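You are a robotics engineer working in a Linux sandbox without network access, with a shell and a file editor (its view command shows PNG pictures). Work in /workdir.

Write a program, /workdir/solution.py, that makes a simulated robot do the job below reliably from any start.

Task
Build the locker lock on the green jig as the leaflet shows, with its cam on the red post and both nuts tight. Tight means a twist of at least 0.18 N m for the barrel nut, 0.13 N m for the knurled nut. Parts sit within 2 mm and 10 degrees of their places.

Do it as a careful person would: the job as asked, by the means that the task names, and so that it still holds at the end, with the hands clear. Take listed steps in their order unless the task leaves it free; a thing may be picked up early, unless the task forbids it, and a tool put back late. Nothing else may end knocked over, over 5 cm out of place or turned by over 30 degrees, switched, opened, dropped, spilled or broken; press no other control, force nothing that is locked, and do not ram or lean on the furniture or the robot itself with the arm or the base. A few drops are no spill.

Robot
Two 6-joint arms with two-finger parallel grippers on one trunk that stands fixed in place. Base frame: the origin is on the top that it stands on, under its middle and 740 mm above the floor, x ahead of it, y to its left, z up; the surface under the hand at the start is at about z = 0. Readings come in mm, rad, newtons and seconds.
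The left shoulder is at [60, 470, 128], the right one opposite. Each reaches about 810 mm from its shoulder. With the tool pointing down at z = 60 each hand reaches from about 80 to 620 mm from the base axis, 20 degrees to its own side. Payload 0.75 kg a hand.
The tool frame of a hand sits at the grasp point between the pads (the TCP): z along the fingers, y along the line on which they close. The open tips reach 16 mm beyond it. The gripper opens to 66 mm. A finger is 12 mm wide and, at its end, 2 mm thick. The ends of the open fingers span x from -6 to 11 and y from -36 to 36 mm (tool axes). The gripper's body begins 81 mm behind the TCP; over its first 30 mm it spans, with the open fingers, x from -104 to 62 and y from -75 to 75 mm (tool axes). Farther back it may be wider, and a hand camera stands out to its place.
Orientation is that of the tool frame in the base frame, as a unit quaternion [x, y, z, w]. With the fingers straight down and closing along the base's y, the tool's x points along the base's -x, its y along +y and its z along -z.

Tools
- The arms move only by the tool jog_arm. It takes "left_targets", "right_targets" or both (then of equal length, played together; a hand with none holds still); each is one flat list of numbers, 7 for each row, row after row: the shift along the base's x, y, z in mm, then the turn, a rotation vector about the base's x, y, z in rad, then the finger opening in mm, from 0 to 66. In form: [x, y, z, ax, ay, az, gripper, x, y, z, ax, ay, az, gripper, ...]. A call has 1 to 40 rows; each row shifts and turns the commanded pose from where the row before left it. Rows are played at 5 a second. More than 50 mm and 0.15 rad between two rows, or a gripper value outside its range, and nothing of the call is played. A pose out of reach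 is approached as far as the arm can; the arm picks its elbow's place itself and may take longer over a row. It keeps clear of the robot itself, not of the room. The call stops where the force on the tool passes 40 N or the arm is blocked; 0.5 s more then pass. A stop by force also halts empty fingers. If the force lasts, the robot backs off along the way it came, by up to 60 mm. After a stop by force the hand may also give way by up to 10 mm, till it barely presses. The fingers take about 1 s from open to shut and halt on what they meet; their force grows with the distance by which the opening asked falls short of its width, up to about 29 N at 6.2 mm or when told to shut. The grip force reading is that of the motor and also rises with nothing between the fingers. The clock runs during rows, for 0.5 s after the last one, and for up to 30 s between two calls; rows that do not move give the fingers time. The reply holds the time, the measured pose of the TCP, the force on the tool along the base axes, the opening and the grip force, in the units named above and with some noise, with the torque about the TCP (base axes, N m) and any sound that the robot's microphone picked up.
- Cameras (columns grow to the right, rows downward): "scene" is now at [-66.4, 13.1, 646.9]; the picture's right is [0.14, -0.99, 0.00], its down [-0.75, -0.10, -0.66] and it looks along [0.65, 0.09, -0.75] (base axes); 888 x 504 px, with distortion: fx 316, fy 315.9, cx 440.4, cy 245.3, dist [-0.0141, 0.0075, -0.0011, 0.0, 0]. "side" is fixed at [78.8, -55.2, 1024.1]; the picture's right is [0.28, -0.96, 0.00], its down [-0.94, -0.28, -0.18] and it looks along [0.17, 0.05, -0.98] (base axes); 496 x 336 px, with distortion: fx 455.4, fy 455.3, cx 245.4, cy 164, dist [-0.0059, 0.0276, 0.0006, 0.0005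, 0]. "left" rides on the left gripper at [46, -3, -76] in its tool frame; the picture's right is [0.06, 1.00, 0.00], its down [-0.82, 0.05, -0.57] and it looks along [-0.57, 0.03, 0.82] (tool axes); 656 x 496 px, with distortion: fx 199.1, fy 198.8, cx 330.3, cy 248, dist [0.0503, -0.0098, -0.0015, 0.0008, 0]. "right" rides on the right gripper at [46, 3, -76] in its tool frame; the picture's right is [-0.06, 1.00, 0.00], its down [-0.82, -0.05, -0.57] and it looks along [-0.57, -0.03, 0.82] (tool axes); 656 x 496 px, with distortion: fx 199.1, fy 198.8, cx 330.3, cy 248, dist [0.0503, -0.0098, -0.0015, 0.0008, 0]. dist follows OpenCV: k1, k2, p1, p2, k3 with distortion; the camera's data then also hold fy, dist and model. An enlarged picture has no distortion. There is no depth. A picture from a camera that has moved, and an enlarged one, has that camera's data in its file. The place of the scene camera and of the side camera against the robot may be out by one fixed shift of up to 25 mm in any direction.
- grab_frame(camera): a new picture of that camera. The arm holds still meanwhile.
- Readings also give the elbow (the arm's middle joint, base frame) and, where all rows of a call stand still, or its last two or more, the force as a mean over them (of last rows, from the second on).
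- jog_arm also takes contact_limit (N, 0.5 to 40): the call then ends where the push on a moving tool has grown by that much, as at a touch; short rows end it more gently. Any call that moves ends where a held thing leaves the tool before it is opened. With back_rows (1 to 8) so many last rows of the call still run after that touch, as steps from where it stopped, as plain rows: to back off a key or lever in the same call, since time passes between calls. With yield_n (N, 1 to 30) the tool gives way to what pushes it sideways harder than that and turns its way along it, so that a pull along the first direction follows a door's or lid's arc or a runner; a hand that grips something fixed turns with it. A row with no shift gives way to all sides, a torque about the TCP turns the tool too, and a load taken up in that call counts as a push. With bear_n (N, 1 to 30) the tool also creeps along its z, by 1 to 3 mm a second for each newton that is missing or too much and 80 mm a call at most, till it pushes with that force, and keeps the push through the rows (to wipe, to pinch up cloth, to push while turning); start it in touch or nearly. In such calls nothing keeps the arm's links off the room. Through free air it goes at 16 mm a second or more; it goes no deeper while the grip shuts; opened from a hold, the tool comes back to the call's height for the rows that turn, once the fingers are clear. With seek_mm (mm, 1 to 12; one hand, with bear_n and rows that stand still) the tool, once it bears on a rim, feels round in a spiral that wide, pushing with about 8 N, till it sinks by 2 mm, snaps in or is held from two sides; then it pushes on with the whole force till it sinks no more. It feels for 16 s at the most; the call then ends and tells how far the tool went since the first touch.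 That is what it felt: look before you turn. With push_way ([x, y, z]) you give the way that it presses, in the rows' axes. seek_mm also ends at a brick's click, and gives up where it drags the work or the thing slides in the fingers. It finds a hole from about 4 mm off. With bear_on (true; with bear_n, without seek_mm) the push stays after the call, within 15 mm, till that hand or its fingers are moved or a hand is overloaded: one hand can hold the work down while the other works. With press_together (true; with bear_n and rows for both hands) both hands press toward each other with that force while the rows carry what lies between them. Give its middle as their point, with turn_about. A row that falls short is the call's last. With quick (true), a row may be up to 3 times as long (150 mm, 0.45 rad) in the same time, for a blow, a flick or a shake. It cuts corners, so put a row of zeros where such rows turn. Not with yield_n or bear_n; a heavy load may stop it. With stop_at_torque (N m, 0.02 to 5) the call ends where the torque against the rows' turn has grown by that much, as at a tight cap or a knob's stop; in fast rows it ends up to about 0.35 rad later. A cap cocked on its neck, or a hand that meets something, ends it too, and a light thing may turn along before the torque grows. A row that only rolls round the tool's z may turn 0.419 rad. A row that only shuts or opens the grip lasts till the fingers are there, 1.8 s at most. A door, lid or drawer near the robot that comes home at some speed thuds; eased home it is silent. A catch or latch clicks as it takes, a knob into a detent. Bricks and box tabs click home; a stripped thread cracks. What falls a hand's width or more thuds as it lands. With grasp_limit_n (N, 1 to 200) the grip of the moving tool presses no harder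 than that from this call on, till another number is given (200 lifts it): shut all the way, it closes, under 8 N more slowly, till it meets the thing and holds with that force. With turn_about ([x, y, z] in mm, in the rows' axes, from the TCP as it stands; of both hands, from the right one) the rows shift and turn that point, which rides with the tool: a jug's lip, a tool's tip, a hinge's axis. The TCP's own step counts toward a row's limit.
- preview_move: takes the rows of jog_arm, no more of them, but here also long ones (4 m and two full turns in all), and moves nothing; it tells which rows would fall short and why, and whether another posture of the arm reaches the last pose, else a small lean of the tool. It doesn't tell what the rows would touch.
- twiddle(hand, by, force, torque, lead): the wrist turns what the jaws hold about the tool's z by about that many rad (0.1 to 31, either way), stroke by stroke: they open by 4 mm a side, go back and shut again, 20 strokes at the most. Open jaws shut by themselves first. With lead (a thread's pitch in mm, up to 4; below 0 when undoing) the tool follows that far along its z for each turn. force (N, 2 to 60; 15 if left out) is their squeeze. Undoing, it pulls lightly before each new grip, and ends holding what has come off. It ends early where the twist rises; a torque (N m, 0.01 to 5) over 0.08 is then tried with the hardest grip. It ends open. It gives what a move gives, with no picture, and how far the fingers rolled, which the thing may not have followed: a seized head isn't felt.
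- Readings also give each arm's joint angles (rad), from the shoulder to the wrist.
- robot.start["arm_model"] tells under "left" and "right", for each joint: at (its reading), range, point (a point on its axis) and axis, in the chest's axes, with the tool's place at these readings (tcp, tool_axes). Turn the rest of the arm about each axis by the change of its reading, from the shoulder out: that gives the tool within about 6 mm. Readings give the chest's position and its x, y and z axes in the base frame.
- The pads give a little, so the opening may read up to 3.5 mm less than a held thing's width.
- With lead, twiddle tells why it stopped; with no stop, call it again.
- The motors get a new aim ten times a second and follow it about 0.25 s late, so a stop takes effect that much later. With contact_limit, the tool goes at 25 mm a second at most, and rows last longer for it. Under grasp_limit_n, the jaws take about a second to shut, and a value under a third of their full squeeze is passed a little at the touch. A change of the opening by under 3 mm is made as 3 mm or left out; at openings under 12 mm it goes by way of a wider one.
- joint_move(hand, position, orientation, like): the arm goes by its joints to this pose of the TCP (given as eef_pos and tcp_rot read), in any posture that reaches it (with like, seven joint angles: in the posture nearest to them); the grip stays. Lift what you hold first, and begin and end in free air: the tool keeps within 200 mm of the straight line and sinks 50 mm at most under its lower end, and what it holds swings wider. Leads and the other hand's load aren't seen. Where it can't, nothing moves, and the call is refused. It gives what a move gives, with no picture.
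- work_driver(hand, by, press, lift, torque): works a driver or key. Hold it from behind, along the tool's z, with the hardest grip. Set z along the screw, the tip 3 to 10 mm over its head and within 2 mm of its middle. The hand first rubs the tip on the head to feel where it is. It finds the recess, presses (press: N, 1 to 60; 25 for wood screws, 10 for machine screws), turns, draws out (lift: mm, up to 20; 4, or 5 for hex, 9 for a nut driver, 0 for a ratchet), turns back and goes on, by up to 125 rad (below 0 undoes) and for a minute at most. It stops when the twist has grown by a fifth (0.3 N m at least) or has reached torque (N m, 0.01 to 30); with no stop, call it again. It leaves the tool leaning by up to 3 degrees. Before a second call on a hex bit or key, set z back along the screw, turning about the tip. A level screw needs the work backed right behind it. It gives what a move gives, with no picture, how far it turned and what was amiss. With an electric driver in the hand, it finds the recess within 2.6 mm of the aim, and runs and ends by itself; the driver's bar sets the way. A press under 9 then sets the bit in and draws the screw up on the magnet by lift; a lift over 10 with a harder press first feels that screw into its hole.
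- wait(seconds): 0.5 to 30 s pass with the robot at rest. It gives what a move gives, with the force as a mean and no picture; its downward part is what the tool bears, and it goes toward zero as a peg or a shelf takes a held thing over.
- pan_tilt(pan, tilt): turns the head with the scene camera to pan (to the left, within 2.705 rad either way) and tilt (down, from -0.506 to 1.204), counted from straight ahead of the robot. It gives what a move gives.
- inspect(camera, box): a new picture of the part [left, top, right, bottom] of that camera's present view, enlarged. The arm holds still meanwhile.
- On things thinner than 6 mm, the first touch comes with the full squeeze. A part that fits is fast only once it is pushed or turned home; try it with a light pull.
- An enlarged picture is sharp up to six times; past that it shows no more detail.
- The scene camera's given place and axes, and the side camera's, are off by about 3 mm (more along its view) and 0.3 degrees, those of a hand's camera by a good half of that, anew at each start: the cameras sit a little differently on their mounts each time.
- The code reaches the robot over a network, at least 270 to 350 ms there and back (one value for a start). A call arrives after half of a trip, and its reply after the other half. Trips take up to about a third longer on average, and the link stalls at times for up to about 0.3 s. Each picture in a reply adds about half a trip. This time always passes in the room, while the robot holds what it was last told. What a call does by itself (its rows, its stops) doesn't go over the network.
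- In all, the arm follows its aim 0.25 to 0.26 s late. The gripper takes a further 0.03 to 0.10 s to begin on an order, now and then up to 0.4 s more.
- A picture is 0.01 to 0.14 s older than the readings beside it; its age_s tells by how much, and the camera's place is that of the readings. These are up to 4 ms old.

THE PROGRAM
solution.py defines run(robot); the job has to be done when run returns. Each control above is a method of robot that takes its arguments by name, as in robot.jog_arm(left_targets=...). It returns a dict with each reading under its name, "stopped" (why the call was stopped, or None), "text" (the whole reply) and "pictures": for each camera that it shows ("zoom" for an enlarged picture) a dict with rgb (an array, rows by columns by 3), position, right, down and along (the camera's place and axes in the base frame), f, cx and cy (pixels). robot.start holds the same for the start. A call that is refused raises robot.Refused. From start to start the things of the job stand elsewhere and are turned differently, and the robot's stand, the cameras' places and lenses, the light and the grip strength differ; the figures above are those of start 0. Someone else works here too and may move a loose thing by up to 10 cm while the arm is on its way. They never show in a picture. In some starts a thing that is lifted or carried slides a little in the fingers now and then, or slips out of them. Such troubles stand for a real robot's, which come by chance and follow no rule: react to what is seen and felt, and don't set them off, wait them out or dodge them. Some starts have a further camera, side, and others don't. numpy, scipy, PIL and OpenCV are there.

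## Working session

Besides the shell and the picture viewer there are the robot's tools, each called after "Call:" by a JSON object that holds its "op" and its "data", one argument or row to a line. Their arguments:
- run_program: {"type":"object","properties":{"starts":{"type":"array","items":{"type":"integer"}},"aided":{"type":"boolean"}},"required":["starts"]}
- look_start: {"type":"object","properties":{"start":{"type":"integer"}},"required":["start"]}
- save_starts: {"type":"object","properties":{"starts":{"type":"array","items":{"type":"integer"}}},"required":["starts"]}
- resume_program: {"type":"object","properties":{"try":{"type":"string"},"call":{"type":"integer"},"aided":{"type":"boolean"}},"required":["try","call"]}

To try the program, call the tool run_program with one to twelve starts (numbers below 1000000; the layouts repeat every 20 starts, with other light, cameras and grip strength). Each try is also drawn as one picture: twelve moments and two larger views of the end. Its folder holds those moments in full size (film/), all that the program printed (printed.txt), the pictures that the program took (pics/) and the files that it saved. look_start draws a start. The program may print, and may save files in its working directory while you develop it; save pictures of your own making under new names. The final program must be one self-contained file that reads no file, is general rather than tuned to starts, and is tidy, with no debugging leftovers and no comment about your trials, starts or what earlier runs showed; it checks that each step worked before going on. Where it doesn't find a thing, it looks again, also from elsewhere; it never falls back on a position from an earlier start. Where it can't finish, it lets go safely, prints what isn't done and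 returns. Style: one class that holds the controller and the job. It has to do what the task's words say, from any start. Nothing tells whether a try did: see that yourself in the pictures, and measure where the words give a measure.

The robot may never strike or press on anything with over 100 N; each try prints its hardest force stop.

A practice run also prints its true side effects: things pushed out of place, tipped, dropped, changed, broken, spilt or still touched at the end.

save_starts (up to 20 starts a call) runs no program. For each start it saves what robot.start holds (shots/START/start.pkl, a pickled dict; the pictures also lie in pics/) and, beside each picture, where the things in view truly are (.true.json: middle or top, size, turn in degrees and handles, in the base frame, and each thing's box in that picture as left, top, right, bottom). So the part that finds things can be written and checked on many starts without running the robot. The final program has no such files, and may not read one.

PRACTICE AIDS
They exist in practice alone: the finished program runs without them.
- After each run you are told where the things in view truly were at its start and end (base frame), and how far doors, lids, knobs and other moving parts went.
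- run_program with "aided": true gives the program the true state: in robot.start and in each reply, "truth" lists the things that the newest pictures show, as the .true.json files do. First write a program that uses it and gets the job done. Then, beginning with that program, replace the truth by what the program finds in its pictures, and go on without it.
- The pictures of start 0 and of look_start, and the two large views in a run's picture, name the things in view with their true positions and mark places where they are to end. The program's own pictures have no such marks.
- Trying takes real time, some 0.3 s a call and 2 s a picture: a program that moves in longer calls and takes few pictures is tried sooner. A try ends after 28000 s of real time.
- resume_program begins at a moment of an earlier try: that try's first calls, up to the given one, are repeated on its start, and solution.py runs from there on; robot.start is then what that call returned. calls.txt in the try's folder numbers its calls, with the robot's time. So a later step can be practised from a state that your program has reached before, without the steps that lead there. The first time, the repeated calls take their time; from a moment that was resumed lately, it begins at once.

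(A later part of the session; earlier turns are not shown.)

```bash
cd /workdir; sed -n 310,602p src/g_job.py
```

```text
        for turn in np.arange(0, 359 * DEG, part.period or 30 * DEG):
            target = rise(part.seat) @ spin(turn)
            postures = [self.solve(arm, rise(up) @ target @ inv(arm.grip)) for up in (4, ABOVE - part.seat)]
            if all(joints is not None for joints in postures):
                crowding, spare = self.crowding(arm, postures, finger_points(part.width + 6), 2.0)
                cost = crowding + abs(postures[0][ROLL] - roll)
                if spare > -1 and cost < least and self.permitted(arm, postures):
                    least, result = cost, target
        return result

    def sight_lock(self, arm, target):
        """The target, set right by what the hand camera sees of the lock from beside the held part."""
        part = arm.part
        over = rise(ABOVE - part.seat) @ target @ inv(arm.grip)
        aside = [pose(over[:3, :2] @ (-15, side * (part.width / 2 + 12)) * (1, 1, 0)) @ over for side in (-1, 1)]
        aside.sort(key=lambda frame: norm(frame[:3, 3] - self.shoulder(arm)))
        self.travel(arm, next((frame for frame in aside if self.reachable(arm, frame)), over))
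        screens = self.screens(arm) + [(part.model, self.held(arm))]
        model, place = screens[min(len(self.fitted), 2 if part.model is PLATE else 1)]
        screens = [thing for thing in screens if thing[0] is not model]
        view = self.view(arm, around((0, 0, 48), 25) if self.fitted else around((0, 0, 28), 55))
        found = search(view, model, [place @ spin(turn) for turn in (0, -0.12, 0.12)], 3,
                       (1.5, 1.5, 0.5, 0.003, 0.003, 0.1), screens, tries=6, least=0.1)
        dbg('lock', found.score, show(found.pose)); snap('lock', view, [(model, found.pose)], screens)  #D
        if found.score < 0.35:
            return target
        keyed = part.model is DRIVE or part.model is CAM
        return pose((*found.pose[:2, 3], 0), (0, 0, keyed * wrap(yaw_of(found.pose), np.pi / 2))) @ target

    def wiggle(self, arm, target, radius, twist):
        """Circles the held part about the target's axis while it bears lightly."""
        rates, used = self.rates(arm, arm.grip), [WAIST, SHOULDER, WRIST, ROLL]
        error = gap(self.held(arm), target)[[0, 1, 2, 5]] * (1, 1, 0, 1)
        aims, before = [], np.zeros(6)
        for angle, share in zip(np.arange(8) * 2 * np.pi / 6, [1] * 7 + [0]):
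            change = np.zeros(6)
            sway = share * np.array([radius * np.cos(angle), radius * np.sin(angle), 0, twist * np.sin(2 * angle)])
            change[used] = np.linalg.solve(rates[[0, 1, 2, 5]][:, used], error + sway - (0, 0, 2.5, 0))
            aims.append(self.aim(arm, arm.joints + change, change - before * (np.arange(6) != SHOULDER)))
            before = change
        self.play(arm, aims)
        dbg('  wiggle', radius, d6(gap(target, self.held(arm))), self.robot.last[arm.hand + '_force'][2])  #D

    def insert(self, arm, target):
        """Lowers the held part into the lock, feeling about for its way wherever it catches."""
        part = arm.part
        target = self.sight_lock(arm, target)
        self.glide(arm, rise(ABOVE - 5 - part.seat) @ target @ inv(arm.grip))
        self.check_grip(arm)
        targets = [target]
        if part.model is PLUG:
            # The slot is hidden under the plug and may run either way across its square.
            targets.append(target @ spin(-arm.side * np.copysign(np.pi / 2, arm.joints[ROLL])))
        for radii in ((0.5, 0.9), (0.7, 1.2, 1.7), (0.9, 1.5, 2.2)):
            for target in targets:
                entry = rise(part.entry - part.seat) @ target
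                if self.fitted and self.held(arm)[2, 3] > STUD:
                    self.steer(arm, rise(STUD + 2 - part.seat) @ target, arm.grip, slack=0.7)
                    if part.width > 25 or part.model is BARREL:
                        self.glide(arm, rise(6) @ entry @ inv(arm.grip), pace=4)
                else:
                    lifted = rise(max(part.entry + 4 - self.held(arm)[2, 3], 0)) @ self.tool(arm)
                    self.glide(arm, lifted, rise(4) @ entry @ inv(arm.grip), pace=8)
                    self.check_grip(arm)
                self.sink(arm, rise(3) @ entry, arm.grip)
                self.steer(arm, rise(2) @ entry, arm.grip)
                self.sink(arm, target, arm.grip)
                for radius in radii:
                    if self.held(arm)[2, 3] > part.past:
                        self.wiggle(arm, target, radius, 0.04 * radius * (not part.pitch))
                        self.sink(arm, target, arm.grip)
                self.check_grip(arm)
                dbg('inserted', part.name, show(self.held(arm)))  #D
                if self.held(arm)[2, 3] < part.past:
                    return
        raise RuntimeError(f"the {part.name} does not go on")

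    def turned(self, arm):
        """The wrist's roll, counted in the sense that tightens a nut."""
        return -arm.side * arm.joints[ROLL]

    def grip_nut(self, arm, part, place, first):
        """Rolls the open hand back to the first turn and grips the nut on its thread. Returns the nut's pose."""
        self.roll(arm, first - self.turned(arm))
        place = self.see_in_lock(arm, part, place)
        turn = yaw_of(self.tool(arm) @ DOWN) - (first - self.turned(arm))
        turn += wrap(yaw_of(place) + part.jaws[0] * DEG - turn, part.period) if part.jaws else 0
        target = pose((*place[:2, 3], max(place[2, 3] - 0.5, part.seat + 0.5))) @ inv(make_grip(part, turn))
        self.steer(arm, target, slack=0.7)
        self.set_jaws(arm, 0, grasp_limit_n=14 if part.jaws else 200)
        dbg('gripped', arm.width, d6(gap(target, self.tool(arm))))  #D
        if abs(arm.width + 0.5 - part.width) > 3:
            raise RuntimeError(f"the jaws missed the {part.name} on its thread")
        return place

    def tighten(self, arm, part, last):
        """Turns the nut on in small steps with the hardest grip, and tells how sure it is to be tight.

        That is 1 at about twice the twist that it needs, and a half if the jaws slip round it at an ample twist.
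        """
        self.jog(arm, [np.zeros(6)] * 3, grasp_limit_n=200)
        torques, most = [0.0] * 3, 0.0
        while self.turned(arm) < last + 0.1 and len(torques) < 22 and np.mean(torques[-4:]) > most - 0.05:
            torques.append(self.roll(arm, 0.03)[arm.hand + "_wrist_torque"][2] - ROLL_FRICTION)
            most = max(most, np.mean(torques[-4:]))
            dbg('  tighten', arm.joints[ROLL], torques[-1] + ROLL_FRICTION, 'lag', 1000 * gap(arm.reading, arm.command)[5], 'w', arm.width, show(self.tool(arm) @ DOWN), yaws(self, part))  #D
            if np.mean(torques[-2:]) > 1.9 * part.torque:
                return 1.0
        return 0.5 * (most > 1.15 * part.torque)

    def ease_back(self, arm, part):
        """Turns the tight nut back, with what it has dragged along, through the play that lets them go freely."""
        start, torques = self.turned(arm), [0.0]
        while start - self.turned(arm) < part.play and np.mean(torques[-2:]) > -part.torque and len(torques) < 9:
            torques.append(self.roll(arm, -0.025)[arm.hand + "_wrist_torque"][2])
            dbg('  ease', arm.joints[ROLL], torques[-1], 'lag', 1000 * gap(arm.reading, arm.command)[5], 'w', arm.width, show(self.tool(arm) @ DOWN), yaws(self, part))  #D

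    def screw(self, arm, part, place):
        """Runs the nut down its thread stroke by stroke and tightens it. Returns where it is then seen."""
        first, last = self.stroke_range(arm, part)
        gripped, arm.part, tight = arm.part is part, None, 0.0
        for _ in range(int(100 / (last - first - 1))):
            if not gripped:
                place = self.grip_nut(arm, part, place, first + 0.35)
            start, press = self.turned(arm), np.eye(6)[SHOULDER] * 0.002
            self.play(arm, [self.aim(arm, arm.joints + press, press)])
            free = (place[2, 3] - part.seat - 0.8) / part.pitch * 2 * np.pi
            stopped = self.roll(arm, last - start, 0.4 if free > last - start else 0.14, stop_at_torque=0.08)["stopped"]
            dbg('stroke', free, bool(stopped), arm.joints[ROLL], show(self.tool(arm) @ DOWN), 'w', arm.width, self.robot.last[arm.hand + '_wrist_torque'][2], self.robot.last[arm.hand + '_force'][2], yaws(self, part))  #D
            tight = tight + self.tighten(arm, part, last) if stopped else 0.0
            if tight >= 1:
                self.ease_back(arm, part)
            turn = self.turned(arm) - start
            place = rise(max(place[2, 3] - part.pitch * turn / (2 * np.pi), part.seat)) @ spin(yaw_of(place) - turn)
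            self.set_jaws(arm, part.width + 15)
            gripped = False
            if stopped:
                self.glide(arm, rise(10) @ self.tool(arm), pace=5)
                self.reset_command(arm)
            elif self.tool(arm)[2, 3] < part.seat + 18:
                self.glide(arm, rise(3) @ self.tool(arm))
            if tight >= 1:
                return self.see_in_lock(arm, part, place)
        raise RuntimeError(f"the {part.name} does not get tight")

    def straight(self, part, place):
        """Whether the part, at that place in the lock, is level, centred and turned as it should be."""
        turn = wrap(yaw_of(place), part.period) if part.period and not part.pitch else 0
        return norm(place[:2, 3]) < 2.5 and tilt_of(place) < 6 * DEG and abs(turn) < 8 * DEG

    def see_in_lock(self, arm, part, place):
        """The part's pose near that place in the lock, where it must be straight."""
        found = self.look_again(arm, part, place, 4, (1.5, 1.5, 3, 0.05, 0.05, 0.08))
        if found.score < 0.4 or not self.straight(part, found.pose):
            raise RuntimeError(f"the {part.name} is not straight in the lock")
        return found.pose

    def search_lock(self, arm, part):
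        """Looks whether the part is on the lock. Returns its pose if it may stay; else it counts as loose."""
        self.make_way(arm)
        self.lying.pop(part.name, None)
        arm.opening, fits = min(part.width + 25, 66), [Record(score=0.0)]
        stations = (rise(part.entry + 32) @ spin(turn * arm.side) @ DOWN for turn in (0, -1.2, -2.2, 0.9))
        for station in stations:
            if len(fits) < 3 and best(fits).score < 0.58 and self.reachable(arm, station):
                self.travel(arm, station)
                view = self.view(arm, around((0, 0, part.seat), 2 * part.size + 8))
                found = recognise(view, part, rise(part.entry), 12, self.screens(arm, part),
                                  heights=np.arange(part.seat, STUD + 2, 5) - part.entry)
                like = tint_match(view, part, found.pose, arm.table)
                dbg('search lock', part.name, found.score, like, show(found.pose), off(self, part, found.pose)); snap('search', view, [(part.model, found.pose)], self.screens(arm))  #D
                fits.append(Record(pose=found.pose, score=found.score * (0.25 + 0.75 * like)))
        found = best(fits)
        if found.score > 0.38:
            highest = part.past if part.pitch else part.seat + SEATED
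            if self.straight(part, found.pose) and part.seat - SEATED < found.pose[2, 3] < highest:
                return found.pose
            self.lying[part.name] = found.pose
        return None

    def undone(self):
        """Whether the part that was fitted last has come off its seat. It then counts as loose again."""
        part = PARTS[len(self.fitted) - 1]
        if not self.fitted or part.pitch or distance(self.loose(), 50 * UP) < 25:
            return False
        if self.search_lock(self.fitter, part) is not None:
            return False
        self.fitted.pop()
        return True

    def bring(self, part):
        """Fetches the part and puts it into the lock. Returns its pose there; a nut is still held."""
        for _ in range(4):
            arm = self.pick(part)
            target = self.plan_fit(arm)
            if target is not None:
                self.fitter = arm
                self.insert(arm, target)
                return self.held(arm) if part.pitch else self.see_in_lock(arm, part, self.release(arm))
            self.set_down(arm)
        raise RuntimeError(f"there is no good grip on the {part.name}")

    def mount(self, part):
        """Gets the part to its seat from wherever it is, and checks that it sits there."""
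        place = self.search_lock(self.fitter, part) if self.fitter and part.name not in self.lying else None
        if place is None:
            if self.fitter and self.undone():
                return
            place = self.bring(part)
        arm = self.fitter
        if part.pitch:
            place = self.screw(arm, part, place)
        dbg('RELEASED', part.name, show(place), off(self, part, place))  #D
        self.glide(arm, rise(ABOVE + 15 - self.tool(arm)[2, 3]) @ self.tool(arm))
        if abs(place[2, 3] - part.seat) > SEATED:
            raise RuntimeError(f"the {part.name} is not on its seat")
        self.fitted.append((part.model, rise(part.seat) @ spin(yaw_of(place))))
        extra(self, arm, part)  #D
        self.fitter = None

    def clear_away(self, part):
        """Moves the part off the jig if it lies where the door plate would be in the way."""
        self.locate(part)
        if beyond(PLATE.prisms[0].shape, apply(self.lying[part.name], part.middle)) < 22:
            self.set_down(self.pick(part))

    # ------------------------------------------------------------ the whole job

    def unfold(self, arm):
        """Swings the arm out of the scene camera's view, high above the bench."""
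        self.reset_command(arm)
        goal = self.solve(arm, pose((345, 470 * arm.side, 175)) @ DOWN)
        self.follow(arm, self.route(arm, np.linspace(self.via(arm, arm.joints, 200, (285, 285)), goal, 5), 30))
        arm.parked = True

    def recover(self, arm):
        """Brings the arm into free air with empty jaws, putting down what it still holds."""
        tool = self.tool(arm)
        if arm.parked or tool[2, 3] > 180 and not arm.part:
            return
        ways = [UP, unit(UP / 2 + unit((tool - arm.base)[:3, 3] * (1, 1, 0)))]
        if not arm.part:
            self.set_jaws(arm, arm.opening or arm.width + 8 * (arm.width > 2))
            ways.insert(0, -tool[:3, 2])
        for way in ways if tool[2, 3] < 120 else ():
            if self.reachable(arm, pose(HOVER * way) @ tool):
                self.glide(arm, pose(HOVER * way) @ tool, pace=8)
                break
        self.reset_command(arm)
        if arm.part:
            self.set_down(arm)

    def persist(self, attempts, step, *args):
        """Does the step, beginning anew from wherever things are when it goes wrong. Tells whether it worked."""
        self.tried, self.mistaken = [], []
        for _ in range(attempts):
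            try:
                for arm in self.arms if self.upset else ():
                    self.recover(arm)
                self.upset = False
                step(*args)
                return True
            except (RuntimeError, ValueError, self.robot.Refused) as trouble:
                print(f"Setback: {trouble}.")
                dbg('TROUBLE', trouble); trouble_dump(self, trouble)  #D
                self.upset = True
        return False

    def build(self):
        if not (all(self.persist(3, self.unfold, arm) for arm in self.arms) and self.persist(2, self.find_jig)):
            return
        self.furnish()
        self.find_leaflet()
        if not all(self.persist(3, self.calibrate, arm) for arm in self.arms):
            return
        self.furnish()
        for part in PARTS[3:]:
            self.persist(3, self.clear_away, part)
        for _ in range(2 * len(PARTS)):
            if len(self.fitted) < 8: dump(self, PARTS[len(self.fitted)].name.replace(' ', '_'))  #D
            if len(self.fitted) == len(PARTS) or not self.persist(12, self.mount, PARTS[len(self.fitted)]):
                return

    def run(self):
        self.build()
        for arm in self.arms:
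            self.persist(3, self.park, arm)
        missing = [part.name for part in PARTS[len(self.fitted):]]
        print("Not fitted: " + ", ".join(missing) + "." if missing else "The lock is built.")


def run(robot):
    LockBuilder(robot).run()
```

```bash
cd /workdir; cat src/b_models.py src/d_arm.py; cat exp/stress.py; cat tools/build.py
```

```text
# ---------------------------------------------------------------- things

# The jig's origin lies on the table under its pedestal, with x toward the red post.
JIG = body(
    2.0,
    prism(0, 8, oblong(104, 136, (10, 0)), bevel=1.8),
    prism(8, 50.3, oblong(9.76, 13.71, (50, 0))),
    prism(8, 27.9, outline(12.77)),
    prism(27.9, 37, oblong(7.76, 2.4)),
    *[prism(8, 11.9, hexagon(8.8, (x, y), np.pi / 2), chamfer=0.4) for x in (-31, 51) for y in (-56, 56)],
    *[prism(8, 33.6, oblong(27.6, 13.8, (0, y))) for y in (-46, 46)],
    *[prism(33.6, 40.9, outline(2.96, at=(0, y)), bevel=0.01) for y in (-46, 46)],
    *[prism(42.89, 42.9, outline(1.78, at=(0, y))) for y in (-46, 46)])

# A part's origin is the middle of its underside, with its axes as it sits on the jig.
PLUG = body(
    0.5,
    prism(0, 3, outline(10.5)),
    prism(3, 18.9, outline(8), bevel=0.01),
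    prism(3, 20.89, outline(7.23), trust=0),
    prism(20.89, 20.9, outline(7.23)),
    prism(20.9, 25.7, oblong(8.13, 8.13)),
    prism(25.7, 35.2, outline(2.94), chamfer=0.95))
BARREL = body(
    0.6,
    prism(0, 2.7, outline(14.5), [outline(8.19)]),
    prism(2.7, 14.45, double_d(10.96, 19.6), [outline(8.19)]),
    prism(14.45, 16.9, outline(10), [outline(8.19)]))
PLATE = body(1.2, prism(0, 2.5, oblong(44, 110, corner=5),
                        [double_d(11.22, 20.18), outline(3.26, at=(0, 46)), outline(3.26, at=(0, -46))], trust=0.45))
WASHER = body(0.7, prism(0, 2, outline(16), [outline(11.4)]))
NUT = body(0.7, prism(0, 7, hexagon(27), [outline(11.16)]))
DRIVE = body(0.6, prism(0, 2.1, outline(10.5), [oblong(8.52, 8.52)]))
CAM = body(
    0.8,
    prism(0, 3.2, outline(10.5), [oblong(8.52, 8.52)]),
    prism(0, 3.2, oblong(50.8, 19.07, (30.4, 0), 4), trust=0.45))
KNURL = body(0.6, prism(0, 8.9, outline(10.9), [outline(3.1)]))

BOARD = body(3.0, prism(0, 10, oblong(110, 170)))
# The leaflet's origin is the middle of its lower edge, with x up the sheet.
LEAFLET = body(6.0, prism(-1, 0, oblong(297, 420, (148.5, 0))), prism(-90, -2, oblong(297, 420, (148.5, 0)), trust=0))
LEAFLET_LEAN = pose(turn=(0, -62 * DEG, 0))
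BLOCK = body(50.0, prism(-400, 0, oblong(2000, 2000)))

# The robot's own stand, in its base frame: the camera's mast and the feet of the arms.
STAND = [(body(8.0, solid), frame) for solid, frame in (
    (prism(0, 25, outline(53)), pose()),
    (prism(0, 55, oblong(68, 68)), pose()),
    (prism(0, 400, outline(23)), pose((0, 0, 30), (0, -0.26, 0))),
    *[(solid, pose((60, y, 0))) for y in (-470, 470) for solid in (
        prism(0, 22, outline(103)), prism(0, 150, outline(66)), prism(0, 70, oblong(150, 110, (-130, 0))))])]


def make_part(name, model, period, tilts=(14, 28, 43, 60, 80), **facts):
    """A part with what is known of it.

    period: the turn after which it looks the same, 0 if it is round. tilts: those at which it may rest.
    jaws: the turns of the jaws against it that meet its flats. flips: either side may be up.
    stand: how high its stand holds it over its board. pitch, torque: a nut's thread and the least twist
    at which it is tight, in N m. play: how far a nut drags its thread round in
    the jig before it gets tight, if that can be turned back. seat: the height of its underside in the lock.
    entry: the height at which it can first catch. past: the height under which it has found its way.
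    width, pinch, reach: how wide it is gripped, at which of its points, and with which of the tool's.
    tint: its colour, see tints().
    """
    middle = (model.points.min(0) + model.points.max(0)) / 2
    size = norm(model.points - middle).max()
    level = [spin(turn) for turn in np.arange(0, max(period * DEG - 0.01, 0.01), min(15 * DEG, 5.5 / size))]
    askew = [pose(turn=lean) @ turn for tilt in np.multiply(tilts, DEG)
             for lean in around((0, 0, 0), tilt, 4 * int(4.5 * np.sin(tilt) + 1))
             for turn in level[::max(1, len(level) // 2)]]
    facts = dict(jaws=None, flips=True, stand=0.0, pitch=0.0, play=0.0) | facts
    return Record(name=name, model=model, period=period * DEG, middle=middle, size=size, level=level,
                  askew=askew, points=model.points[::len(model.points) // 90], **facts)


# In the leaflet's order.
PARTS = (
    make_part("plug", PLUG, 90, tilts=(25, 52, 75, 99, 120), flips=False, seat=27.6, entry=39, past=31,
              width=16, pinch=(0, 0, 12), reach=(3.3, 0, 11), tint=(-0.4, 0.47)),
    make_part("barrel", BARREL, 180, tilts=(18, 36, 60, 85, 106, 130, 155, 180), jaws=(0, 180), flips=False, seat=30.9, entry=49,
              past=34, width=19.6, pinch=(0, 0, 10), reach=(3.3, 0, 11), tint=(0.0, 0.04)),
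    make_part("door plate", PLATE, 180, jaws=(90, 270), stand=10, seat=33.7, entry=47.8, past=37.5,
              width=44, pinch=(0, 0, 1.2), reach=(3.3, 0, 12.5), tint=(-0.44, 0.49)),
    make_part("large washer", WASHER, 0, stand=9, seat=36.1, entry=47.8, past=44,
              width=32, pinch=(0, 0, 1), reach=(3.3, 0, 13), tint=(-0.04, 0.15)),
    make_part("barrel nut", NUT, 60, tilts=(20, 42, 66, 90), jaws=range(30, 360, 60), pitch=1.5, torque=0.18, seat=38.4,
              entry=47.8, past=47.5, width=27, pinch=(0, 0, 4), reach=(0, 0, 13.5), tint=(0.14, -0.5)),
    make_part("drive washer", DRIVE, 90, stand=9, seat=48.4, entry=53.6, past=52.3,
              width=21, pinch=(0, 0, 1), reach=(3.3, 0, 13), tint=(0.48, -0.29)),
    make_part("cam", CAM, 360, jaws=(0, 180), stand=9, seat=50.4, entry=53.6, past=52.2,
              width=19.1, pinch=(14, 0, 1.6), reach=(3.3, 0, 12.5), tint=(-0.08, 0.17)),
    make_part("knurled nut", KNURL, 0, tilts=(15, 35, 62, 90), pitch=1.0, torque=0.13, play=0.09, seat=53.5,
              entry=63.1, past=61, width=21.8, pinch=(0, 0, 5), reach=(0, 0, 13.5), tint=(0.14, -0.55)))


def convex(*planes):
    """A model of one convex solid. Each plane is given by its outward normal and one of its points."""
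    planes = np.array(planes, float)
    normals = unit(planes[:, 0])
    solid = Record(shape=outline(), holes=(), bevel=0, normals=normals, limits=(normals * planes[:, 1]).sum(1))
    return Record(prisms=[solid], halo=0.7)


def wires(lines):
    """A model of straight edges, each given by its two ends."""
    return Record(prisms=(), points=np.vstack([np.linspace(*line, 12) for line in lines]),
                  directions=np.repeat([unit(end - start) for start, end in lines], 12, 0))


def lattice(*spans):
    return np.stack(np.meshgrid(*(np.linspace(low, high, int((high - low) / 22) + 2) for low, high in spans)),
                    -1).reshape(-1, 3)


# The gripper, in the tool frame.
DOWN = pose(turn=(0, np.pi, 0))
FINGERS = {side: convex(((0, -side, -0.06), (0, 0, 16)), ((0, side, 0.39), (0, 1.5 * side, 16)),
                        ((1, 0, 0.28), (8.2, 0, 16)), ((-1, 0, 0.39), (-1.7, 0, 16)), ((0, 0, 1), (0, 0, 16)))
           for side in (-1, 1)}
FINGER_POINTS = np.array([(x, y, 16 - back) for back in (*np.arange(0, 45, 2.5), 47, 56, 66)
                          for x in np.linspace(-1.7 - 0.39 * back, 8.2 + 0.3 * back, 5)
                          for y in (0.06 * back, 1.5 + 0.39 * back)])
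# The edges of the open fingers' ends that the hand camera sees against the background.
FINGERTIPS = wires([np.multiply(line, (1, side, 1)) for side in (-1, 1) for line in (
    ((-0.5, 32.93, 16), (7.5, 32.96, 16)), ((8.75, 34.63, 15), (11.83, 36.11, 4)),
    ((-1.88, 33.04, 15), (-6.17, 34.3, 4)))])
HAND_POINTS = np.vstack([lattice((-20, 20), (-75, 75), (-100, -76)), lattice((42, 62), (-7, 7), (-88, -74)),
                         lattice((-100, -60), (-22, 22), (-104, -90)), lattice((-113, -99), (-22, 22), (-135, -116)),
                         lattice((-38, 32), (-30, 30), (-140, -126)), lattice((-35, 35), (-35, 35), (-225, -211))])


def finger_points(*openings):
    one = np.vstack([FINGER_POINTS + (0, opening / 2, 0) for opening in openings])
    return np.vstack([one, one * (1, -1, 1)])


def make_grip(part, turn, pitch=0.0):
    """The part's pose in the tool frame, with the jaws turned about its axis and the tool pitched off it."""
    corner = np.clip(6 * pitch, -3, 3)
    return pose(np.add(part.reach, (corner, 0, 0)), (0, pitch, 0)) @ inv(DOWN) @ spin(-turn) @ inv(pose(part.pinch))


def distance(things, points):
    """How far each point lies outside the nearest of the things, which are (model, pose)."""
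    result = np.full(points.shape[:-1], np.inf)
    for model, frame in things:
        local = apply(inv(frame), points)
        for solid in model.prisms:
            outside = np.maximum((local @ solid.normals.T - solid.limits).max(-1),
                                 norm((local - solid.shape.at)[..., :2]) - solid.shape.radius)
            result = np.minimum(result, outside)
    return result


# ---------------------------------------------------------------- arms

JOINTS = [0, 1, 3, 4, 5, 6]
WAIST, SHOULDER, ELBOW, FOREARM, WRIST, ROLL = range(6)
# How far the command must run ahead of each joint before its friction lets it move.
FRICTION = np.array([2.4, 18.3, 8.5, 5.5, 4.5, 3.5]) / 1000


def make_chain(start, hand):
    """The arm's joints as the robot describes them."""
    model, chest = start["arm_model"][hand], np.array(start["chest position"])
    turn = Rotation.from_matrix(np.transpose(model["tool_axes"])).as_rotvec()
    return Record(zero=np.array(model["at"])[JOINTS], limits=np.array(model["range"])[JOINTS],
                  points=np.array(model["point"])[JOINTS] + chest, axes=unit(np.array(model["axis"])[JOINTS]),
                  tool=pose(model["tcp"] + chest, turn))


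def forward(chain, joints, tip=np.eye(4)):
    """The pose of a frame that rides with the tool, and how fast each joint moves it."""
    frame, points, axes = np.eye(4), [], []
    for point, axis, angle in zip(chain.points, chain.axes, joints - chain.zero):
        points.append(apply(frame, point))
        axes.append(frame[:3, :3] @ axis)
        turn = pose(turn=axis * angle)
        turn[:3, 3] = point - turn[:3, :3] @ point
        frame = frame @ turn
    frame = frame @ chain.tool @ tip
    return frame, np.hstack([np.cross(axes, frame[:3, 3] - points), axes]).T


def inverse(chain, target, joints):
    """The joint angles near the given ones that put the tool at the target, or as near as they can."""
    for _ in range(25):
        frame, rates = forward(chain, joints)
        step = np.linalg.lstsq(rates, gap(frame, target), rcond=1e-5)[0]
        joints = joints + step / max(1, np.abs(step).max() / 0.4)
        if np.abs(step).max() < 1e-4:
            break
    return joints


# drops parts on purpose at random moments, to exercise the recovery (development only)
class Stress(LockBuilder):
    rng=np.random.default_rng(START+int(time.time()))
    left=None; done=set()
    chance=float(next((f[5:] for f in FLAGS if f.startswith('drop=')),0.6))
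    def way_out(self,arm):
        Stress.left=None
        if arm.part.name not in Stress.done:
            Stress.done.add(arm.part.name)
            if Stress.rng.random()<Stress.chance: Stress.left=int(Stress.rng.integers(5,30))
        return super().way_out(arm)
    def sink(self,*a,**k):
        Stress.left=None
        return super().sink(*a,**k)
    def jog(self,arm,steps,**o):
        if arm.part and Stress.left is not None:
            if Stress.left<len(steps):
                k=Stress.left; Stress.left=None
                st=list(steps[:k+2])+[np.zeros(6)]*max(0,k+2-len(steps))
                rows=[v for i,s in enumerate(st) for v in (*s.tolist(),0 if i<k-1 else min(arm.width+5,66))]
                self.read(self.robot.jog_arm(**{arm.hand+'_targets':rows}))
                dbg('STRESS DROP',arm.part.name,show(self.held(arm)))
                self.read(self.robot.jog_arm(**{arm.hand+'_targets':[0.]*7*6}))
                self.reset_command(arm)
                name,arm.part=arm.part.name,None
                raise RuntimeError('STRESS '+name)
            Stress.left-=len(steps)
        return super().jog(arm,steps,**o)
def job(robot):
    Stress(robot).run()

_print=print
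def print(*a,**k):
    if k or 'STRESS' not in a[0]: _print(*([a[0][:90]] if not k else a),**k)
"""build.py [experiment.py]  -> debug build ; build.py final -> clean build"""
import sys,glob,re
src=''.join(open(f).read() for f in sorted(glob.glob('/workdir/src/*.py')))
if sys.argv[1:2]==['final']:
    out=''.join(l for l in src.splitlines(True) if not l.rstrip().endswith('#D'))
else:
    out=src+'\n\n'+open('/workdir/tools/debug.py').read()+'\n'+(open(sys.argv[1]).read() if sys.argv[1:] else 'def job(robot): LockBuilder(robot).run()\n')+'''
def run(robot):
    robot=Spy(robot)
    try: job(robot)
    except BaseException:
        import traceback; dbg(traceback.format_exc()); print('END:',traceback.format_exc().splitlines()[-1][:150])
    finally: robot.save()
'''
compile(out,'solution.py','exec'); open('/workdir/solution.py','w').write(out); print(len(out.splitlines()),'lines')

import symtable,builtins
top=symtable.symtable(out,'s','exec'); G={x.get_name() for x in top.get_symbols() if x.is_assigned() or x.is_imported()}|set(dir(builtins))
def walk(t):
    for x in t.get_symbols():
        if x.is_global() and x.is_referenced() and x.get_name() not in G: print('UNDEFINED',x.get_name(),'in',t.get_name())
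    for c in t.get_children(): walk(c)
walk(top)
for m in set(re.findall(r'self\.(\w+)\(',out)):
    if f'def {m}(' not in out: print('NO METHOD',m)
for m in re.findall(r'def (\w+)\(',src):
    if len(re.findall(r'\b'+m+r'\b',src))<2 and m!='__init__': print('UNUSED',m)

import os,tempfile,pickle,runpy
if len(sys.argv)==1 or sys.argv[1]=='final':
    os.chdir(tempfile.mkdtemp())
    class R:
        start=pickle.load(open('/workdir/shots/0/start.pkl','rb')); n=0
        class Refused(Exception): pass
        def __getattr__(s,n):
            def f(**k):
                R.n+=1
                if R.n>5: raise KeyboardInterrupt('smoke ok')
                return {'stopped':None,'text':'',**R.start}
            return f
    try: runpy.run_path('/workdir/solution.py')['run'](R())
    except KeyboardInterrupt as e: print(e)
```

```bash
cd /workdir; cat src/a_geom.py src/c_vision.py
```

```text
"""Builds the locker lock on its jig.

Every thing is known by a model of stacked prisms and is located by fitting the model's edges to
enlarged pictures. The scene camera finds the parts; the hand cameras guide picking and fitting.
Lengths are in mm, angles in rad, and a pose is a 4 x 4 matrix.
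"""
from itertools import product
from types import SimpleNamespace as Record

import cv2
import numpy as np
from scipy.optimize import least_squares
from scipy.spatial.transform import Rotation

DEG = np.pi / 180
UP = np.array([0.0, 0.0, 1.0])


# ---------------------------------------------------------------- poses

def pose(place=(0, 0, 0), turn=(0, 0, 0)):
    result = np.eye(4)
    result[:3, :3] = cv2.Rodrigues(np.array(turn, float))[0]
    result[:3, 3] = place
    return result


def spin(angle):
    return pose(turn=(0, 0, angle))


def rise(height):
    return pose((0, 0, height))


def inv(frame):
    result = np.eye(4)
    result[:3, :3] = frame[:3, :3].T
    result[:3, 3] = -frame[:3, 3] @ frame[:3, :3]
    return result


def apply(frame, points):
    return np.asarray(points, float) @ frame[:3, :3].T + frame[:3, 3]


def moved(frame, step):
    """The frame shifted by step[:3] and turned about its own origin by step[3:]."""
    result = pose(frame[:3, 3] + step[:3], step[3:])
    result[:3, :3] = result[:3, :3] @ frame[:3, :3]
    return result


def gap(start, end):
    """The step that moves one frame onto another."""
    turn = Rotation.from_matrix(end[:3, :3] @ start[:3, :3].T).as_rotvec()
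    return np.concatenate([end[:3, 3] - start[:3, 3], turn])


def norm(vectors):
    return np.linalg.norm(vectors, axis=-1)


def unit(vectors):
    return vectors / np.maximum(norm(vectors), 1e-9)[..., None]


def wrap(angle, period=2 * np.pi):
    return (angle + period / 2) % period - period / 2


def yaw_of(frame):
    return np.arctan2(frame[1, 0] - frame[0, 1], frame[0, 0] + frame[1, 1])


def tilt_of(frame):
    return np.arccos(np.clip(frame[2, 2], -1, 1))


def heading(angle):
    return np.stack([np.cos(angle), np.sin(angle), 0 * np.asarray(angle)], -1)


def around(point, radius, count=8):
    return np.asarray(point) + radius * heading(np.arange(count) * 2 * np.pi / count)


# ---------------------------------------------------------------- shapes

def outline(radius=np.inf, flats=(), at=(0, 0), corner=0.0):
    """A convex outline: a disc cut by flats (direction, distance), with corners rounded so much."""
    flats = np.array(flats, float).reshape(-1, 2)
    at = np.array([*at, 0.0])
    normals = heading(flats[:, 0])
    return Record(radius=radius, at=at, corner=corner, normals=normals, limits=flats[:, 1] + normals @ at)


def oblong(length, width, at=(0, 0), corner=0.0):
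    return outline(flats=[(k * np.pi / 2, (width if k % 2 else length) / 2) for k in range(4)], at=at, corner=corner)


def hexagon(across, at=(0, 0), turn=0.0):
    return outline(flats=[(turn + k * np.pi / 3, across / 2) for k in range(6)], at=at)


def double_d(radius, across):
    return outline(radius, [(np.pi / 2, across / 2), (-np.pi / 2, across / 2)])


def prism(low, high, shape, holes=(), chamfer=0.0, bevel=0.0, trust=1.0):
    """An upright solid. A chamfer cuts its top edge, a bevel rounds all; trust weighs its outer edges."""
    return Record(low=low, high=high, shape=shape, holes=holes, chamfer=chamfer, bevel=bevel, trust=trust,
                  normals=np.vstack([shape.normals, UP, -UP]), limits=np.r_[shape.limits, high - chamfer, -low])


def beyond(shape, points):
    """How far the points lie outside an outline, seen from above."""
    result = norm((points - shape.at)[..., :2]) - shape.radius
    if len(shape.limits):
        result = np.maximum(result, (points @ shape.normals.T - shape.limits).max(-1))
    return result


def trace(shape, step):
    """Points along an outline with their outward normals, and its sharp corners."""
    points, normals, corners = [], [], []
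    if np.isfinite(shape.radius):
        count = max(16, 4 * int(np.pi * shape.radius / step / 2))
        out = heading((np.arange(count) + 0.5) * 2 * np.pi / count)
        out = out[beyond(shape, shape.at + shape.radius * out) < 1e-6]
        points.append(shape.at + shape.radius * out)
        normals.append(out)
    depths = shape.limits - shape.normals @ shape.at
    for out, depth in zip(shape.normals, depths):
        along = np.cross(UP, out)
        ahead = shape.normals @ along > 1e-6
        ends = (depths - depth * shape.normals @ out)[ahead] / (shape.normals @ along)[ahead]
        half = min([np.sqrt(shape.radius ** 2 - depth ** 2), *ends])
        count = max(2, int(2 * (half - shape.corner) / step + 0.37))
        places = ((np.arange(count) + 0.5) / count * 2 - 1) * (half - shape.corner)
        points.append(shape.at + depth * out + places[:, None] * along)
        normals.append(np.tile(out, (count, 1)))
        if not shape.corner and not np.isfinite(shape.radius):
            corners.append(shape.at + depth * out + half * along)
    return np.vstack(points), np.vstack(normals), corners


def body(step, *prisms):
    """A model: its prisms, and points along their level edges with the normals of both faces."""
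    rows = []

    def ring(points, height, walls, face, solid, trust, rounded=False):
        same = np.ones((len(points), 1))
        centres = points + height * UP - solid.bevel * (walls + face * UP)
        rows.append(np.hstack([centres, walls, same * [face, solid.bevel, rounded or solid.bevel > 0, trust]]))

    for solid in prisms:
        points, walls, solid.corners = trace(solid.shape, step)
        ring(points, solid.low, walls, -1, solid, solid.trust)
        ring(points - solid.chamfer * walls, solid.high, walls, 1, solid, solid.trust)
        if solid.chamfer:
            ring(points, solid.high - solid.chamfer, walls, 1, solid, solid.trust, rounded=True)
        for hole in solid.holes:
            points, walls, _ = trace(hole, step)
            ring(points, solid.low, -walls, -1, solid, 1.0)
            ring(points, solid.high, -walls, 1, solid, 1.0)
    rows = np.vstack(rows)
    keep = rows[:, 9] > 0
    for solid in prisms:
        flush = np.where(rows[:, 6] > 0, solid.high, solid.low) == rows[:, 2]
        inside = beyond(solid.shape, rows[:, :3] + 0.05 * rows[:, 3:6]) < -solid.chamfer
        for hole in solid.holes:
            inside &= beyond(hole, rows[:, :3] + 0.05 * rows[:, 3:6]) > 0
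            keep &= ~((np.where(rows[:, 6] > 0, solid.low, solid.high) == rows[:, 2])
                      & (np.abs(beyond(hole, rows[:, :3])) < 0.01))
        keep &= ~(flush & inside)
    rows = rows[keep]
    return Record(prisms=prisms, step=step, points=rows[:, :3], walls=rows[:, 3:6], faces=rows[:, 6],
                  bevels=rows[:, 7], rounded=rows[:, 8] > 0, trust=rows[:, 9],
                  height=max(solid.high for solid in prisms))


def crossing(shape, normals, limits, points, rays, grow):
    """Where the rays enter and leave a convex solid, as shares of their lengths."""
    enter, leave = np.zeros(len(points)), np.ones(len(points))
    if len(limits):
        speed = rays @ normals.T + 1e-12
        at = (limits + grow - points @ normals.T) / speed
        enter = np.maximum(enter, np.where(speed < 0, at, 0).max(1))
        leave = np.minimum(leave, np.where(speed > 0, at, 1).min(1))
    if np.isfinite(shape.radius):
        start, flat = (points - shape.at)[:, :2], rays[:, :2]
        square = (flat ** 2).sum(1) + 1e-12
        middle = -(start * flat).sum(1) / square
        half = np.sqrt(np.maximum(middle ** 2 - ((start ** 2).sum(1) - (shape.radius + grow) ** 2) / square, 0))
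        enter, leave = np.maximum(enter, middle - half), np.minimum(leave, middle + half)
    return enter, leave


def hidden(model, points, eye, grow):
    """Which points the model, grown by so much, hides from the eye."""
    result = np.zeros(len(points), bool)
    rays = eye - points
    for solid in model.prisms:
        enter, leave = crossing(solid.shape, solid.normals, solid.limits, points, rays, grow - 0.5 * solid.bevel)
        hit = leave > enter
        for hole in solid.holes:
            first, last = crossing(hole, hole.normals, hole.limits, points, rays, -grow)
            hit &= (enter < first) | (leave > last)
        result |= hit
    return result


def edges(model, eye):
    """The model's edges that the eye sees: points, directions and weights. One without prisms is all wire."""
    if not model.prisms:
        return model.points, model.directions, np.ones(len(model.points))
    sight = unit(eye - model.points)
    along = np.cross(UP, model.walls)
    faces = model.faces[:, None] * UP
    wall_seen, face_seen = (sight * model.walls).sum(1), (sight * faces).sum(1)
    out = unit(np.cross(along, sight))
    out *= np.sign((out * (model.walls + faces)).sum(1))[:, None]
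    keep = np.where(model.rounded, wall_seen * face_seen < 0, (wall_seen > 0) | (face_seen > 0))
    points, directions = [(model.points + model.bevels[:, None] * out)[keep]], [along[keep]]
    weights = [model.trust[keep]]
    for solid in model.prisms:
        shape, feet = solid.shape, np.reshape(solid.corners, (-1, 3))
        count = int((solid.high - solid.chamfer - solid.low) / model.step / 2 + 0.37)
        if not solid.trust or not count:
            continue
        to_eye = (eye - shape.at)[:2]
        if norm(to_eye) > shape.radius:
            sides = np.arctan2(to_eye[1], to_eye[0]) + np.array([-1, 1]) * np.arccos(shape.radius / norm(to_eye))
            feet = shape.at + shape.radius * heading(sides)
            feet = feet[beyond(shape, feet) < 1e-6]
        elif solid.bevel and len(feet):
            signs = np.sign(feet - shape.at)
            facing = (eye - feet) * signs
            out = unit(np.cross(UP, eye - feet))
            out *= np.sign((out * signs).sum(1))[:, None]
            feet = (feet + solid.bevel * (out - signs))[facing[:, 0] * facing[:, 1] < 0]
        heights = solid.low + (np.arange(count) + 0.5) / count * (solid.high - solid.chamfer - solid.low)
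        points.append((feet[:, None] + heights[:, None] * UP).reshape(-1, 3))
        directions.append(np.tile(UP, (len(points[-1]), 1)))
        weights.append(np.full(len(points[-1]), solid.trust))
    points, directions, weights = np.vstack(points), np.vstack(directions), np.concatenate(weights)
    seen = ~hidden(model, points, eye, -0.03)
    return points[seen], directions[seen], weights[seen]


# ---------------------------------------------------------------- pictures

def grain_of(image):
    steps = norm(image[::3, 2::3] - image[::3, :-2:3])
    return max(float(np.quantile(np.r_[steps[steps > 0], 0], 0.4)), 0.8)


def make_view(picture):
    """A picture with its camera, smoothed a little."""
    frame = np.eye(4)
    axes = np.array([picture["right"], picture["down"], picture["along"]]).T
    frame[:3, :3] = Rotation.from_matrix(axes).as_matrix()
    frame[:3, 3] = picture["position"]
    image = cv2.GaussianBlur(np.asarray(picture["rgb"], np.float32), (0, 0), 0.7)
    return Record(image=image, frame=frame, f=picture["f"], centre=np.array([picture["cx"], picture["cy"]]),
                  size=np.array(image.shape[1::-1]), grain=grain_of(image), maps={})


def project(view, points):
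    local = apply(inv(view.frame), points)
    return view.centre + view.f * local[..., :2] / np.maximum(local[..., 2:], 1.0)


def ray(view, pixels):
    flat = (np.asarray(pixels, float) - view.centre) / view.f
    return np.concatenate([flat, np.ones_like(flat[..., :1])], -1) @ view.frame[:3, :3].T


def on_level(view, pixels, height):
    """Where the pixels' rays meet a level plane."""
    rays, eye = ray(view, pixels), view.frame[:3, 3]
    return eye + rays * (height - eye[2]) / rays[..., 2:]


def colours(view, pixels):
    grid = np.asarray(pixels, np.float32)
    flat = cv2.remap(view.image, grid.reshape(len(grid), -1, 2), None, cv2.INTER_LINEAR,
                     borderMode=cv2.BORDER_REPLICATE)
    return flat.reshape(*grid.shape[:-1], 3)


def sketch(view, model, frame, screens=(), margin=3):
    """The model's edges as the view shows them. Screens are (model, pose) that may stand in front."""
    eye = view.frame[:3, 3]
    local, directions, weights = edges(model, apply(inv(frame), eye))
    points = apply(frame, local)
    pixels = project(view, points)
    keep = ((pixels > margin) & (pixels < view.size - 1 - margin)).all(1)
    for screen, place in screens:
        back = inv(place)
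        keep &= ~hidden(screen, apply(back, points), apply(back, eye), getattr(screen, "halo", -0.3))
    along = project(view, points + 0.01 * directions @ frame[:3, :3].T) - pixels
    across = unit(along)[:, ::-1] * [1, -1]
    return Record(local=local[keep], points=points[keep], pixels=pixels[keep], across=across[keep],
                  weights=weights[keep], share=weights[keep].sum() / max(weights.sum(), 1e-9))


def edge_candidates(view, drawn, reach, most=4):
    """Offsets and strengths (0 to 1) of the sharp picture edges that run beside each drawn point."""
    offsets = np.arange(-reach - 5, reach + 6)
    along = drawn.across[:, ::-1] * [1, -1]
    grid = (drawn.pixels[:, None, None] + offsets[:, None, None] * drawn.across[:, None, None]
            + np.array([-2.4, -1.2, 0, 1.2, 2.4])[:, None] * along[:, None, None])
    patch = colours(view, grid)
    profile = patch.mean(2)
    slope = norm(profile[:, 2:] - profile[:, :-2])
    askew = norm(patch[:, 5:-5, 4] - patch[:, 5:-5, 0]) / 2.4
    middle, before, after = slope[:, 4:-4], slope[:, 3:-5], slope[:, 5:-3]
    sharp = np.maximum(middle - np.maximum(np.minimum(slope[:, :-8], slope[:, 8:]), 1.5 * askew), 0)
    sharp = np.where((middle > before) & (middle >= after), sharp, 0) / view.grain
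    places = offsets[5:-5] + 0.5 * (after - before) / np.maximum(2 * middle - before - after, 1e-6)
    best = np.argsort(-sharp, axis=1)[:, :most]
    sharp = np.take_along_axis(sharp, best, 1)
    places = np.clip(np.take_along_axis(places, best, 1), -reach - 1, reach + 1)
    return places, 0.7 * sharp ** 2 / (sharp ** 2 + 2.0) + 0.3 * sharp / (sharp + 8.0)


def pixel_rates(view, drawn, origin):
    """How fast each drawn point crosses its edge as the model moves and turns about the origin."""
    local = apply(inv(view.frame), drawn.points)
    depth = local[:, 2:]
    inward = -(drawn.across * local[:, :2]).sum(1, keepdims=True) / depth
    shift = (view.f / depth * np.hstack([drawn.across, inward])) @ view.frame[:3, :3].T
    return np.hstack([shift, np.cross(drawn.points - origin, shift)])


def fit(view, model, frame, spread, screens=(), reaches=(8, 3, 2), least=0.3):
    """Moves the model onto the picture's edges.

    spread tells how far off the pose may be, along and about each axis. The result holds the pose and a
    score: the share of the edges in view that were found, cut if under the least share is in view.
    """
    anchor, prior = frame, np.diag(1 / np.square(spread))
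    for reach in reaches:
        drawn = sketch(view, model, frame, screens)
        if len(drawn.points) < 12:
            return Record(pose=frame, score=0.0)
        places, strengths = edge_candidates(view, drawn, reach)
        rates = pixel_rates(view, drawn, frame[:3, 3])
        pull, step = prior @ gap(frame, anchor), np.zeros(6)
        for width in np.geomspace(0.5 * reach, max(0.6, 0.12 * reach), 8):
            likely = strengths * np.exp(-0.5 * ((places - (rates @ step)[:, None]) / width) ** 2)
            shares = likely / (0.15 + likely.sum(1, keepdims=True)) * strengths * drawn.weights[:, None]
            shares /= (1.0 + width) ** 2
            firmness = rates.T * shares.sum(1) @ rates + prior
            step = np.linalg.solve(firmness, rates.T @ (shares * places).sum(1) + pull)
        frame = moved(frame, step)
    found = (strengths * np.exp(-0.5 * (places - (rates @ step)[:, None]) ** 2)).max(1)
    return Record(pose=frame, score=float(np.average(found, weights=drawn.weights)) * min(1, drawn.share / least))


def edge_maps(view, shrink):
    """For eight directions, how near a sharp edge is to each pixel of the shrunken picture."""
    if shrink not in view.maps:
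        small = cv2.resize(view.image, None, fx=1 / shrink, fy=1 / shrink, interpolation=cv2.INTER_AREA)
        small = small - cv2.GaussianBlur(small, (0, 0), 2.0) * 0.8
        dx, dy = cv2.Sobel(small, -1, 1, 0, scale=0.25), cv2.Sobel(small, -1, 0, 1, scale=0.25)
        xx, yy, xy = (dx * dx).sum(2), (dy * dy).sum(2), (dx * dy).sum(2)
        power, angle = np.hypot(xx - yy, 2 * xy), 0.5 * np.arctan2(2 * xy, xx - yy)
        columns, rows = np.meshgrid(*(np.arange(n, dtype=np.float32) for n in power.shape[::-1]))
        crest = np.ones(power.shape, bool)
        for side in (-1.2, 1.2):
            beside = cv2.remap(power, columns + side * np.cos(angle), rows + side * np.sin(angle), cv2.INTER_LINEAR)
            crest &= power >= beside
        sharp = np.sqrt(power) / view.grain
        strength = crest * (0.7 * sharp ** 2 / (sharp ** 2 + 6.0) + 0.3 * sharp / (sharp + 12.0))
        maps = [strength * np.maximum(np.cos(2 * (angle - k * np.pi / 8)), 0) ** 2 for k in range(8)]
        view.maps[shrink] = [cv2.GaussianBlur(cv2.dilate(m, np.ones((3, 3))), (0, 0), 0.8) for m in maps]
    return view.maps[shrink]


def slide(view, model, frame, radius, screens=(), shrink=2, most=2):
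    """The best (score, pose) that come of sliding the model across the view by up to radius mm."""
    drawn = sketch(view, model, frame, screens, margin=-40)
    if len(drawn.points) < 12:
        return []
    maps = edge_maps(view, shrink)
    middle = drawn.points.mean(0)
    depth = apply(inv(view.frame), middle)[2]
    span = int(radius * view.f / depth / shrink) + 1
    every = max(1, len(drawn.points) // 110)
    cells = np.round((drawn.pixels[::every] + 0.5) / shrink - 0.5).astype(int) - span
    kinds = np.round(np.arctan2(drawn.across[::every, 1], drawn.across[::every, 0]) * 8 / np.pi).astype(int) % 8
    weights = (drawn.weights[::every] / drawn.weights[::every].sum()).tolist()
    side = 2 * span + 1
    total = np.zeros((side, side), np.float32)
    for (left, top), kind, weight in zip(cells.tolist(), kinds, weights):
        piece = maps[kind][max(top, 0):max(top + side, 0), max(left, 0):max(left + side, 0)]
        row, column = max(-top, 0), max(-left, 0)
        if piece.size:
            total[row:row + piece.shape[0], column:column + piece.shape[1]] += weight * piece
    results = []
    for _ in range(most):
        _, score, _, cell = cv2.minMaxLoc(total)
        cv2.circle(total, cell, 4, 0, -1)
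        shift = view.frame[:3, :2] @ (np.array(cell) - span) * shrink * depth / view.f
        results.append((score, pose(shift) @ frame))
    return results


def best(fits):
    return max(fits, key=lambda found: found.score)


def search(view, model, guesses, radius, spread, screens=(), shrink=2, tries=4, least=0.3, judge=lambda frame: 1.0):
    """The best fit that starts from any of the guessed poses, each slid by up to radius mm.

    judge tells how likely a pose is (0 to 1), whatever the picture shows.
    """
    starts = [start for guess in guesses for start in slide(view, model, guess, radius, screens, shrink)]
    starts = sorted(starts, key=lambda start: -start[0])[:12 * tries]
    starts = sorted(starts, key=lambda start: -start[0] * judge(start[1]))[:tries]
    fits = [fit(view, model, frame, spread, screens, (4 * shrink, 4, 2), least) for _, frame in starts]
    return best([Record(pose=guesses[0], score=0.0)]
                + [Record(pose=found.pose, score=found.score * judge(found.pose)) for found in fits])


def recognise(view, part, place, radius, screens, heights=(0,), unsure=6.0):
    """The best fit of the part near the place, level or not. Its height is unsure by so many mm."""
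    def judge(frame):
        """Doubts a pose that is sunk into other things, mostly hidden, or that shows a flat part as a mere line."""
        drawn = sketch(view, part.model, frame, screens)
        variety = np.linalg.eigvalsh(drawn.across.T * drawn.weights @ drawn.across)[0] / (drawn.weights.sum() + 1)
        flat = part.model.height < 5
        sunk = max(-distance(screens, apply(frame, part.points)).min() - 3, 0)
        return np.sqrt(np.clip((drawn.share / 0.7, variety / 0.22 if flat else 1), 0, 1).prod()) / (1 + (sunk / 6) ** 2)

    def attempt(attitudes, rises, lean, shrink):
        guesses = [pose(apply(place - attitude, part.middle) + up * UP) @ attitude
                   for attitude in attitudes for up in rises]
        spread = (9, 9, unsure, lean, lean, 0.15)
        found = search(view, part.model, guesses, radius, spread, screens, shrink, 4 * shrink, judge=judge)
        found = best(fit(view, part.model, found.pose @ turn, spread, screens, (5, 3, 2)) for turn in part.level[:12])
        return Record(pose=found.pose, score=found.score * judge(found.pose))

    level = attempt(part.level, heights, 0.003, 2)
    if level.score > 0.8:
        return level
    askew = attempt([place] + [level.pose @ attitude for attitude in part.askew],
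                    heights if part.size > 25 else (0,), 0.15, 3)
    if part.flips and askew.pose[2, 2] < 0:
        askew.pose = askew.pose @ pose((0, 0, part.model.height), (np.pi, 0, 0))
    return askew if askew.score > level.score + 0.05 and tilt_of(askew.pose) > 0.06 else level


def top_view(views, low, high):
    """Pictures from one eye, redrawn as if it looked straight down, with a pixel for each mm of table."""
    eye, size = views[0].frame[:3, 3], np.subtract(high, low).astype(int)
    top = Record(image=np.zeros((*size[::-1], 3), np.float32), frame=pose(eye, (np.pi, 0, 0)), f=eye[2],
                 centre=np.array([eye[0] - low[0], high[1] - eye[1]]), size=size, maps={})
    ground = on_level(top, np.stack(np.meshgrid(*map(np.arange, size)), -1), 0)
    for view in views:
        pixels = project(view, ground)
        inside = ((pixels >= 0) & (pixels <= view.size - 1)).all(-1)
        top.image[inside] = colours(view, pixels)[inside]
    top.seen, top.grain = top.image.any(-1), grain_of(top.image)
    top.table = np.median(tints(top.image[top.seen], 0), 0)
    return top


def tints(image, table):
    """Colours apart from their brightness: the logarithms of red and blue over green, less the table's.

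    The lack of red in a deep blue counts only so far, as it changes with the glare.
    """
    logs = np.log(image + 6)
    return np.maximum(logs[..., ::2] - logs[..., 1:2] - table, (-0.6, -np.inf))


def likeness(seen, tint):
    """How like the tint (0 to 1) the seen ones are, allowing for paler and deeper shades."""
    tint = np.array(tint)
    nearest = np.clip(seen @ tint / (tint @ tint), 0.5, 1.5)[..., None] * tint
    return np.exp(-0.5 * (norm(seen - nearest) / (0.06 + 0.08 * norm(tint))) ** 2)


def tint_match(view, part, place, table):
    """How like the part's tint (0 to 1) a good share of the view is where the rim of its first prism would be."""
    solid, *rest = part.model.prisms
    points, walls, _ = trace(solid.shape, 1.0)
    spots = points - 1.2 * walls + solid.high / 2 * UP
    seen = ~hidden(Record(prisms=rest), spots, apply(inv(place), view.frame[:3, 3]), 0)
    like = likeness(tints(colours(view, project(view, apply(place, spots))), table), part.tint)
    return np.quantile(np.r_[like[seen], 0], 0.7)


def open_ground(top, covers, grounds):
    """Where the top view shows neither a thing that covers the table nor an edge of one that parts lie on."""
    mask = cv2.erode(top.seen.astype(np.uint8), np.ones((7, 7)))
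    for model, frame in covers:
        hull = cv2.convexHull(project(top, apply(frame, model.points)).clip(-9000, 9000).astype(np.int32))
        cv2.fillConvexPoly(mask, hull, 0)
        cv2.polylines(mask, [hull], True, 0, 7)
    for model, frame in grounds:
        for pixel in sketch(top, model, frame).pixels.round().astype(int).tolist():
            cv2.circle(mask, pixel, 4, 0, -1)
    return mask


def peaks(promise, count, apart):
    """The pixels of the highest peaks with their heights."""
    for _ in range(count):
        _, height, _, pixel = cv2.minMaxLoc(promise)
        cv2.circle(promise, pixel, apart, 0, -1)
        yield pixel, height


def promise_of(top, tint, mask):
    """How much each place looks like a small thing of the tint: edges of all directions beside that colour."""
    logs = np.log(top.image + 30)
    dx, dy = cv2.Sobel(logs, -1, 1, 0, scale=0.25), cv2.Sobel(logs, -1, 0, 1, scale=0.25)
    power = (dx * dx + dy * dy).sum(2)
    like = likeness(tints(cv2.GaussianBlur(top.image, (0, 0), 0.8), top.table), tint).astype(np.float32)
    weight = mask * cv2.dilate(cv2.blur(like, (2, 2)), np.ones((3, 3))) * power / (power + 0.03) ** 2
    xx, yy, xy = (cv2.GaussianBlur(weight * (a * b).sum(2), (0, 0), 9) for a, b in ((dx, dx), (dy, dy), (dx, dy)))
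    return xx + yy - np.hypot(xx - yy, 2 * xy)
```

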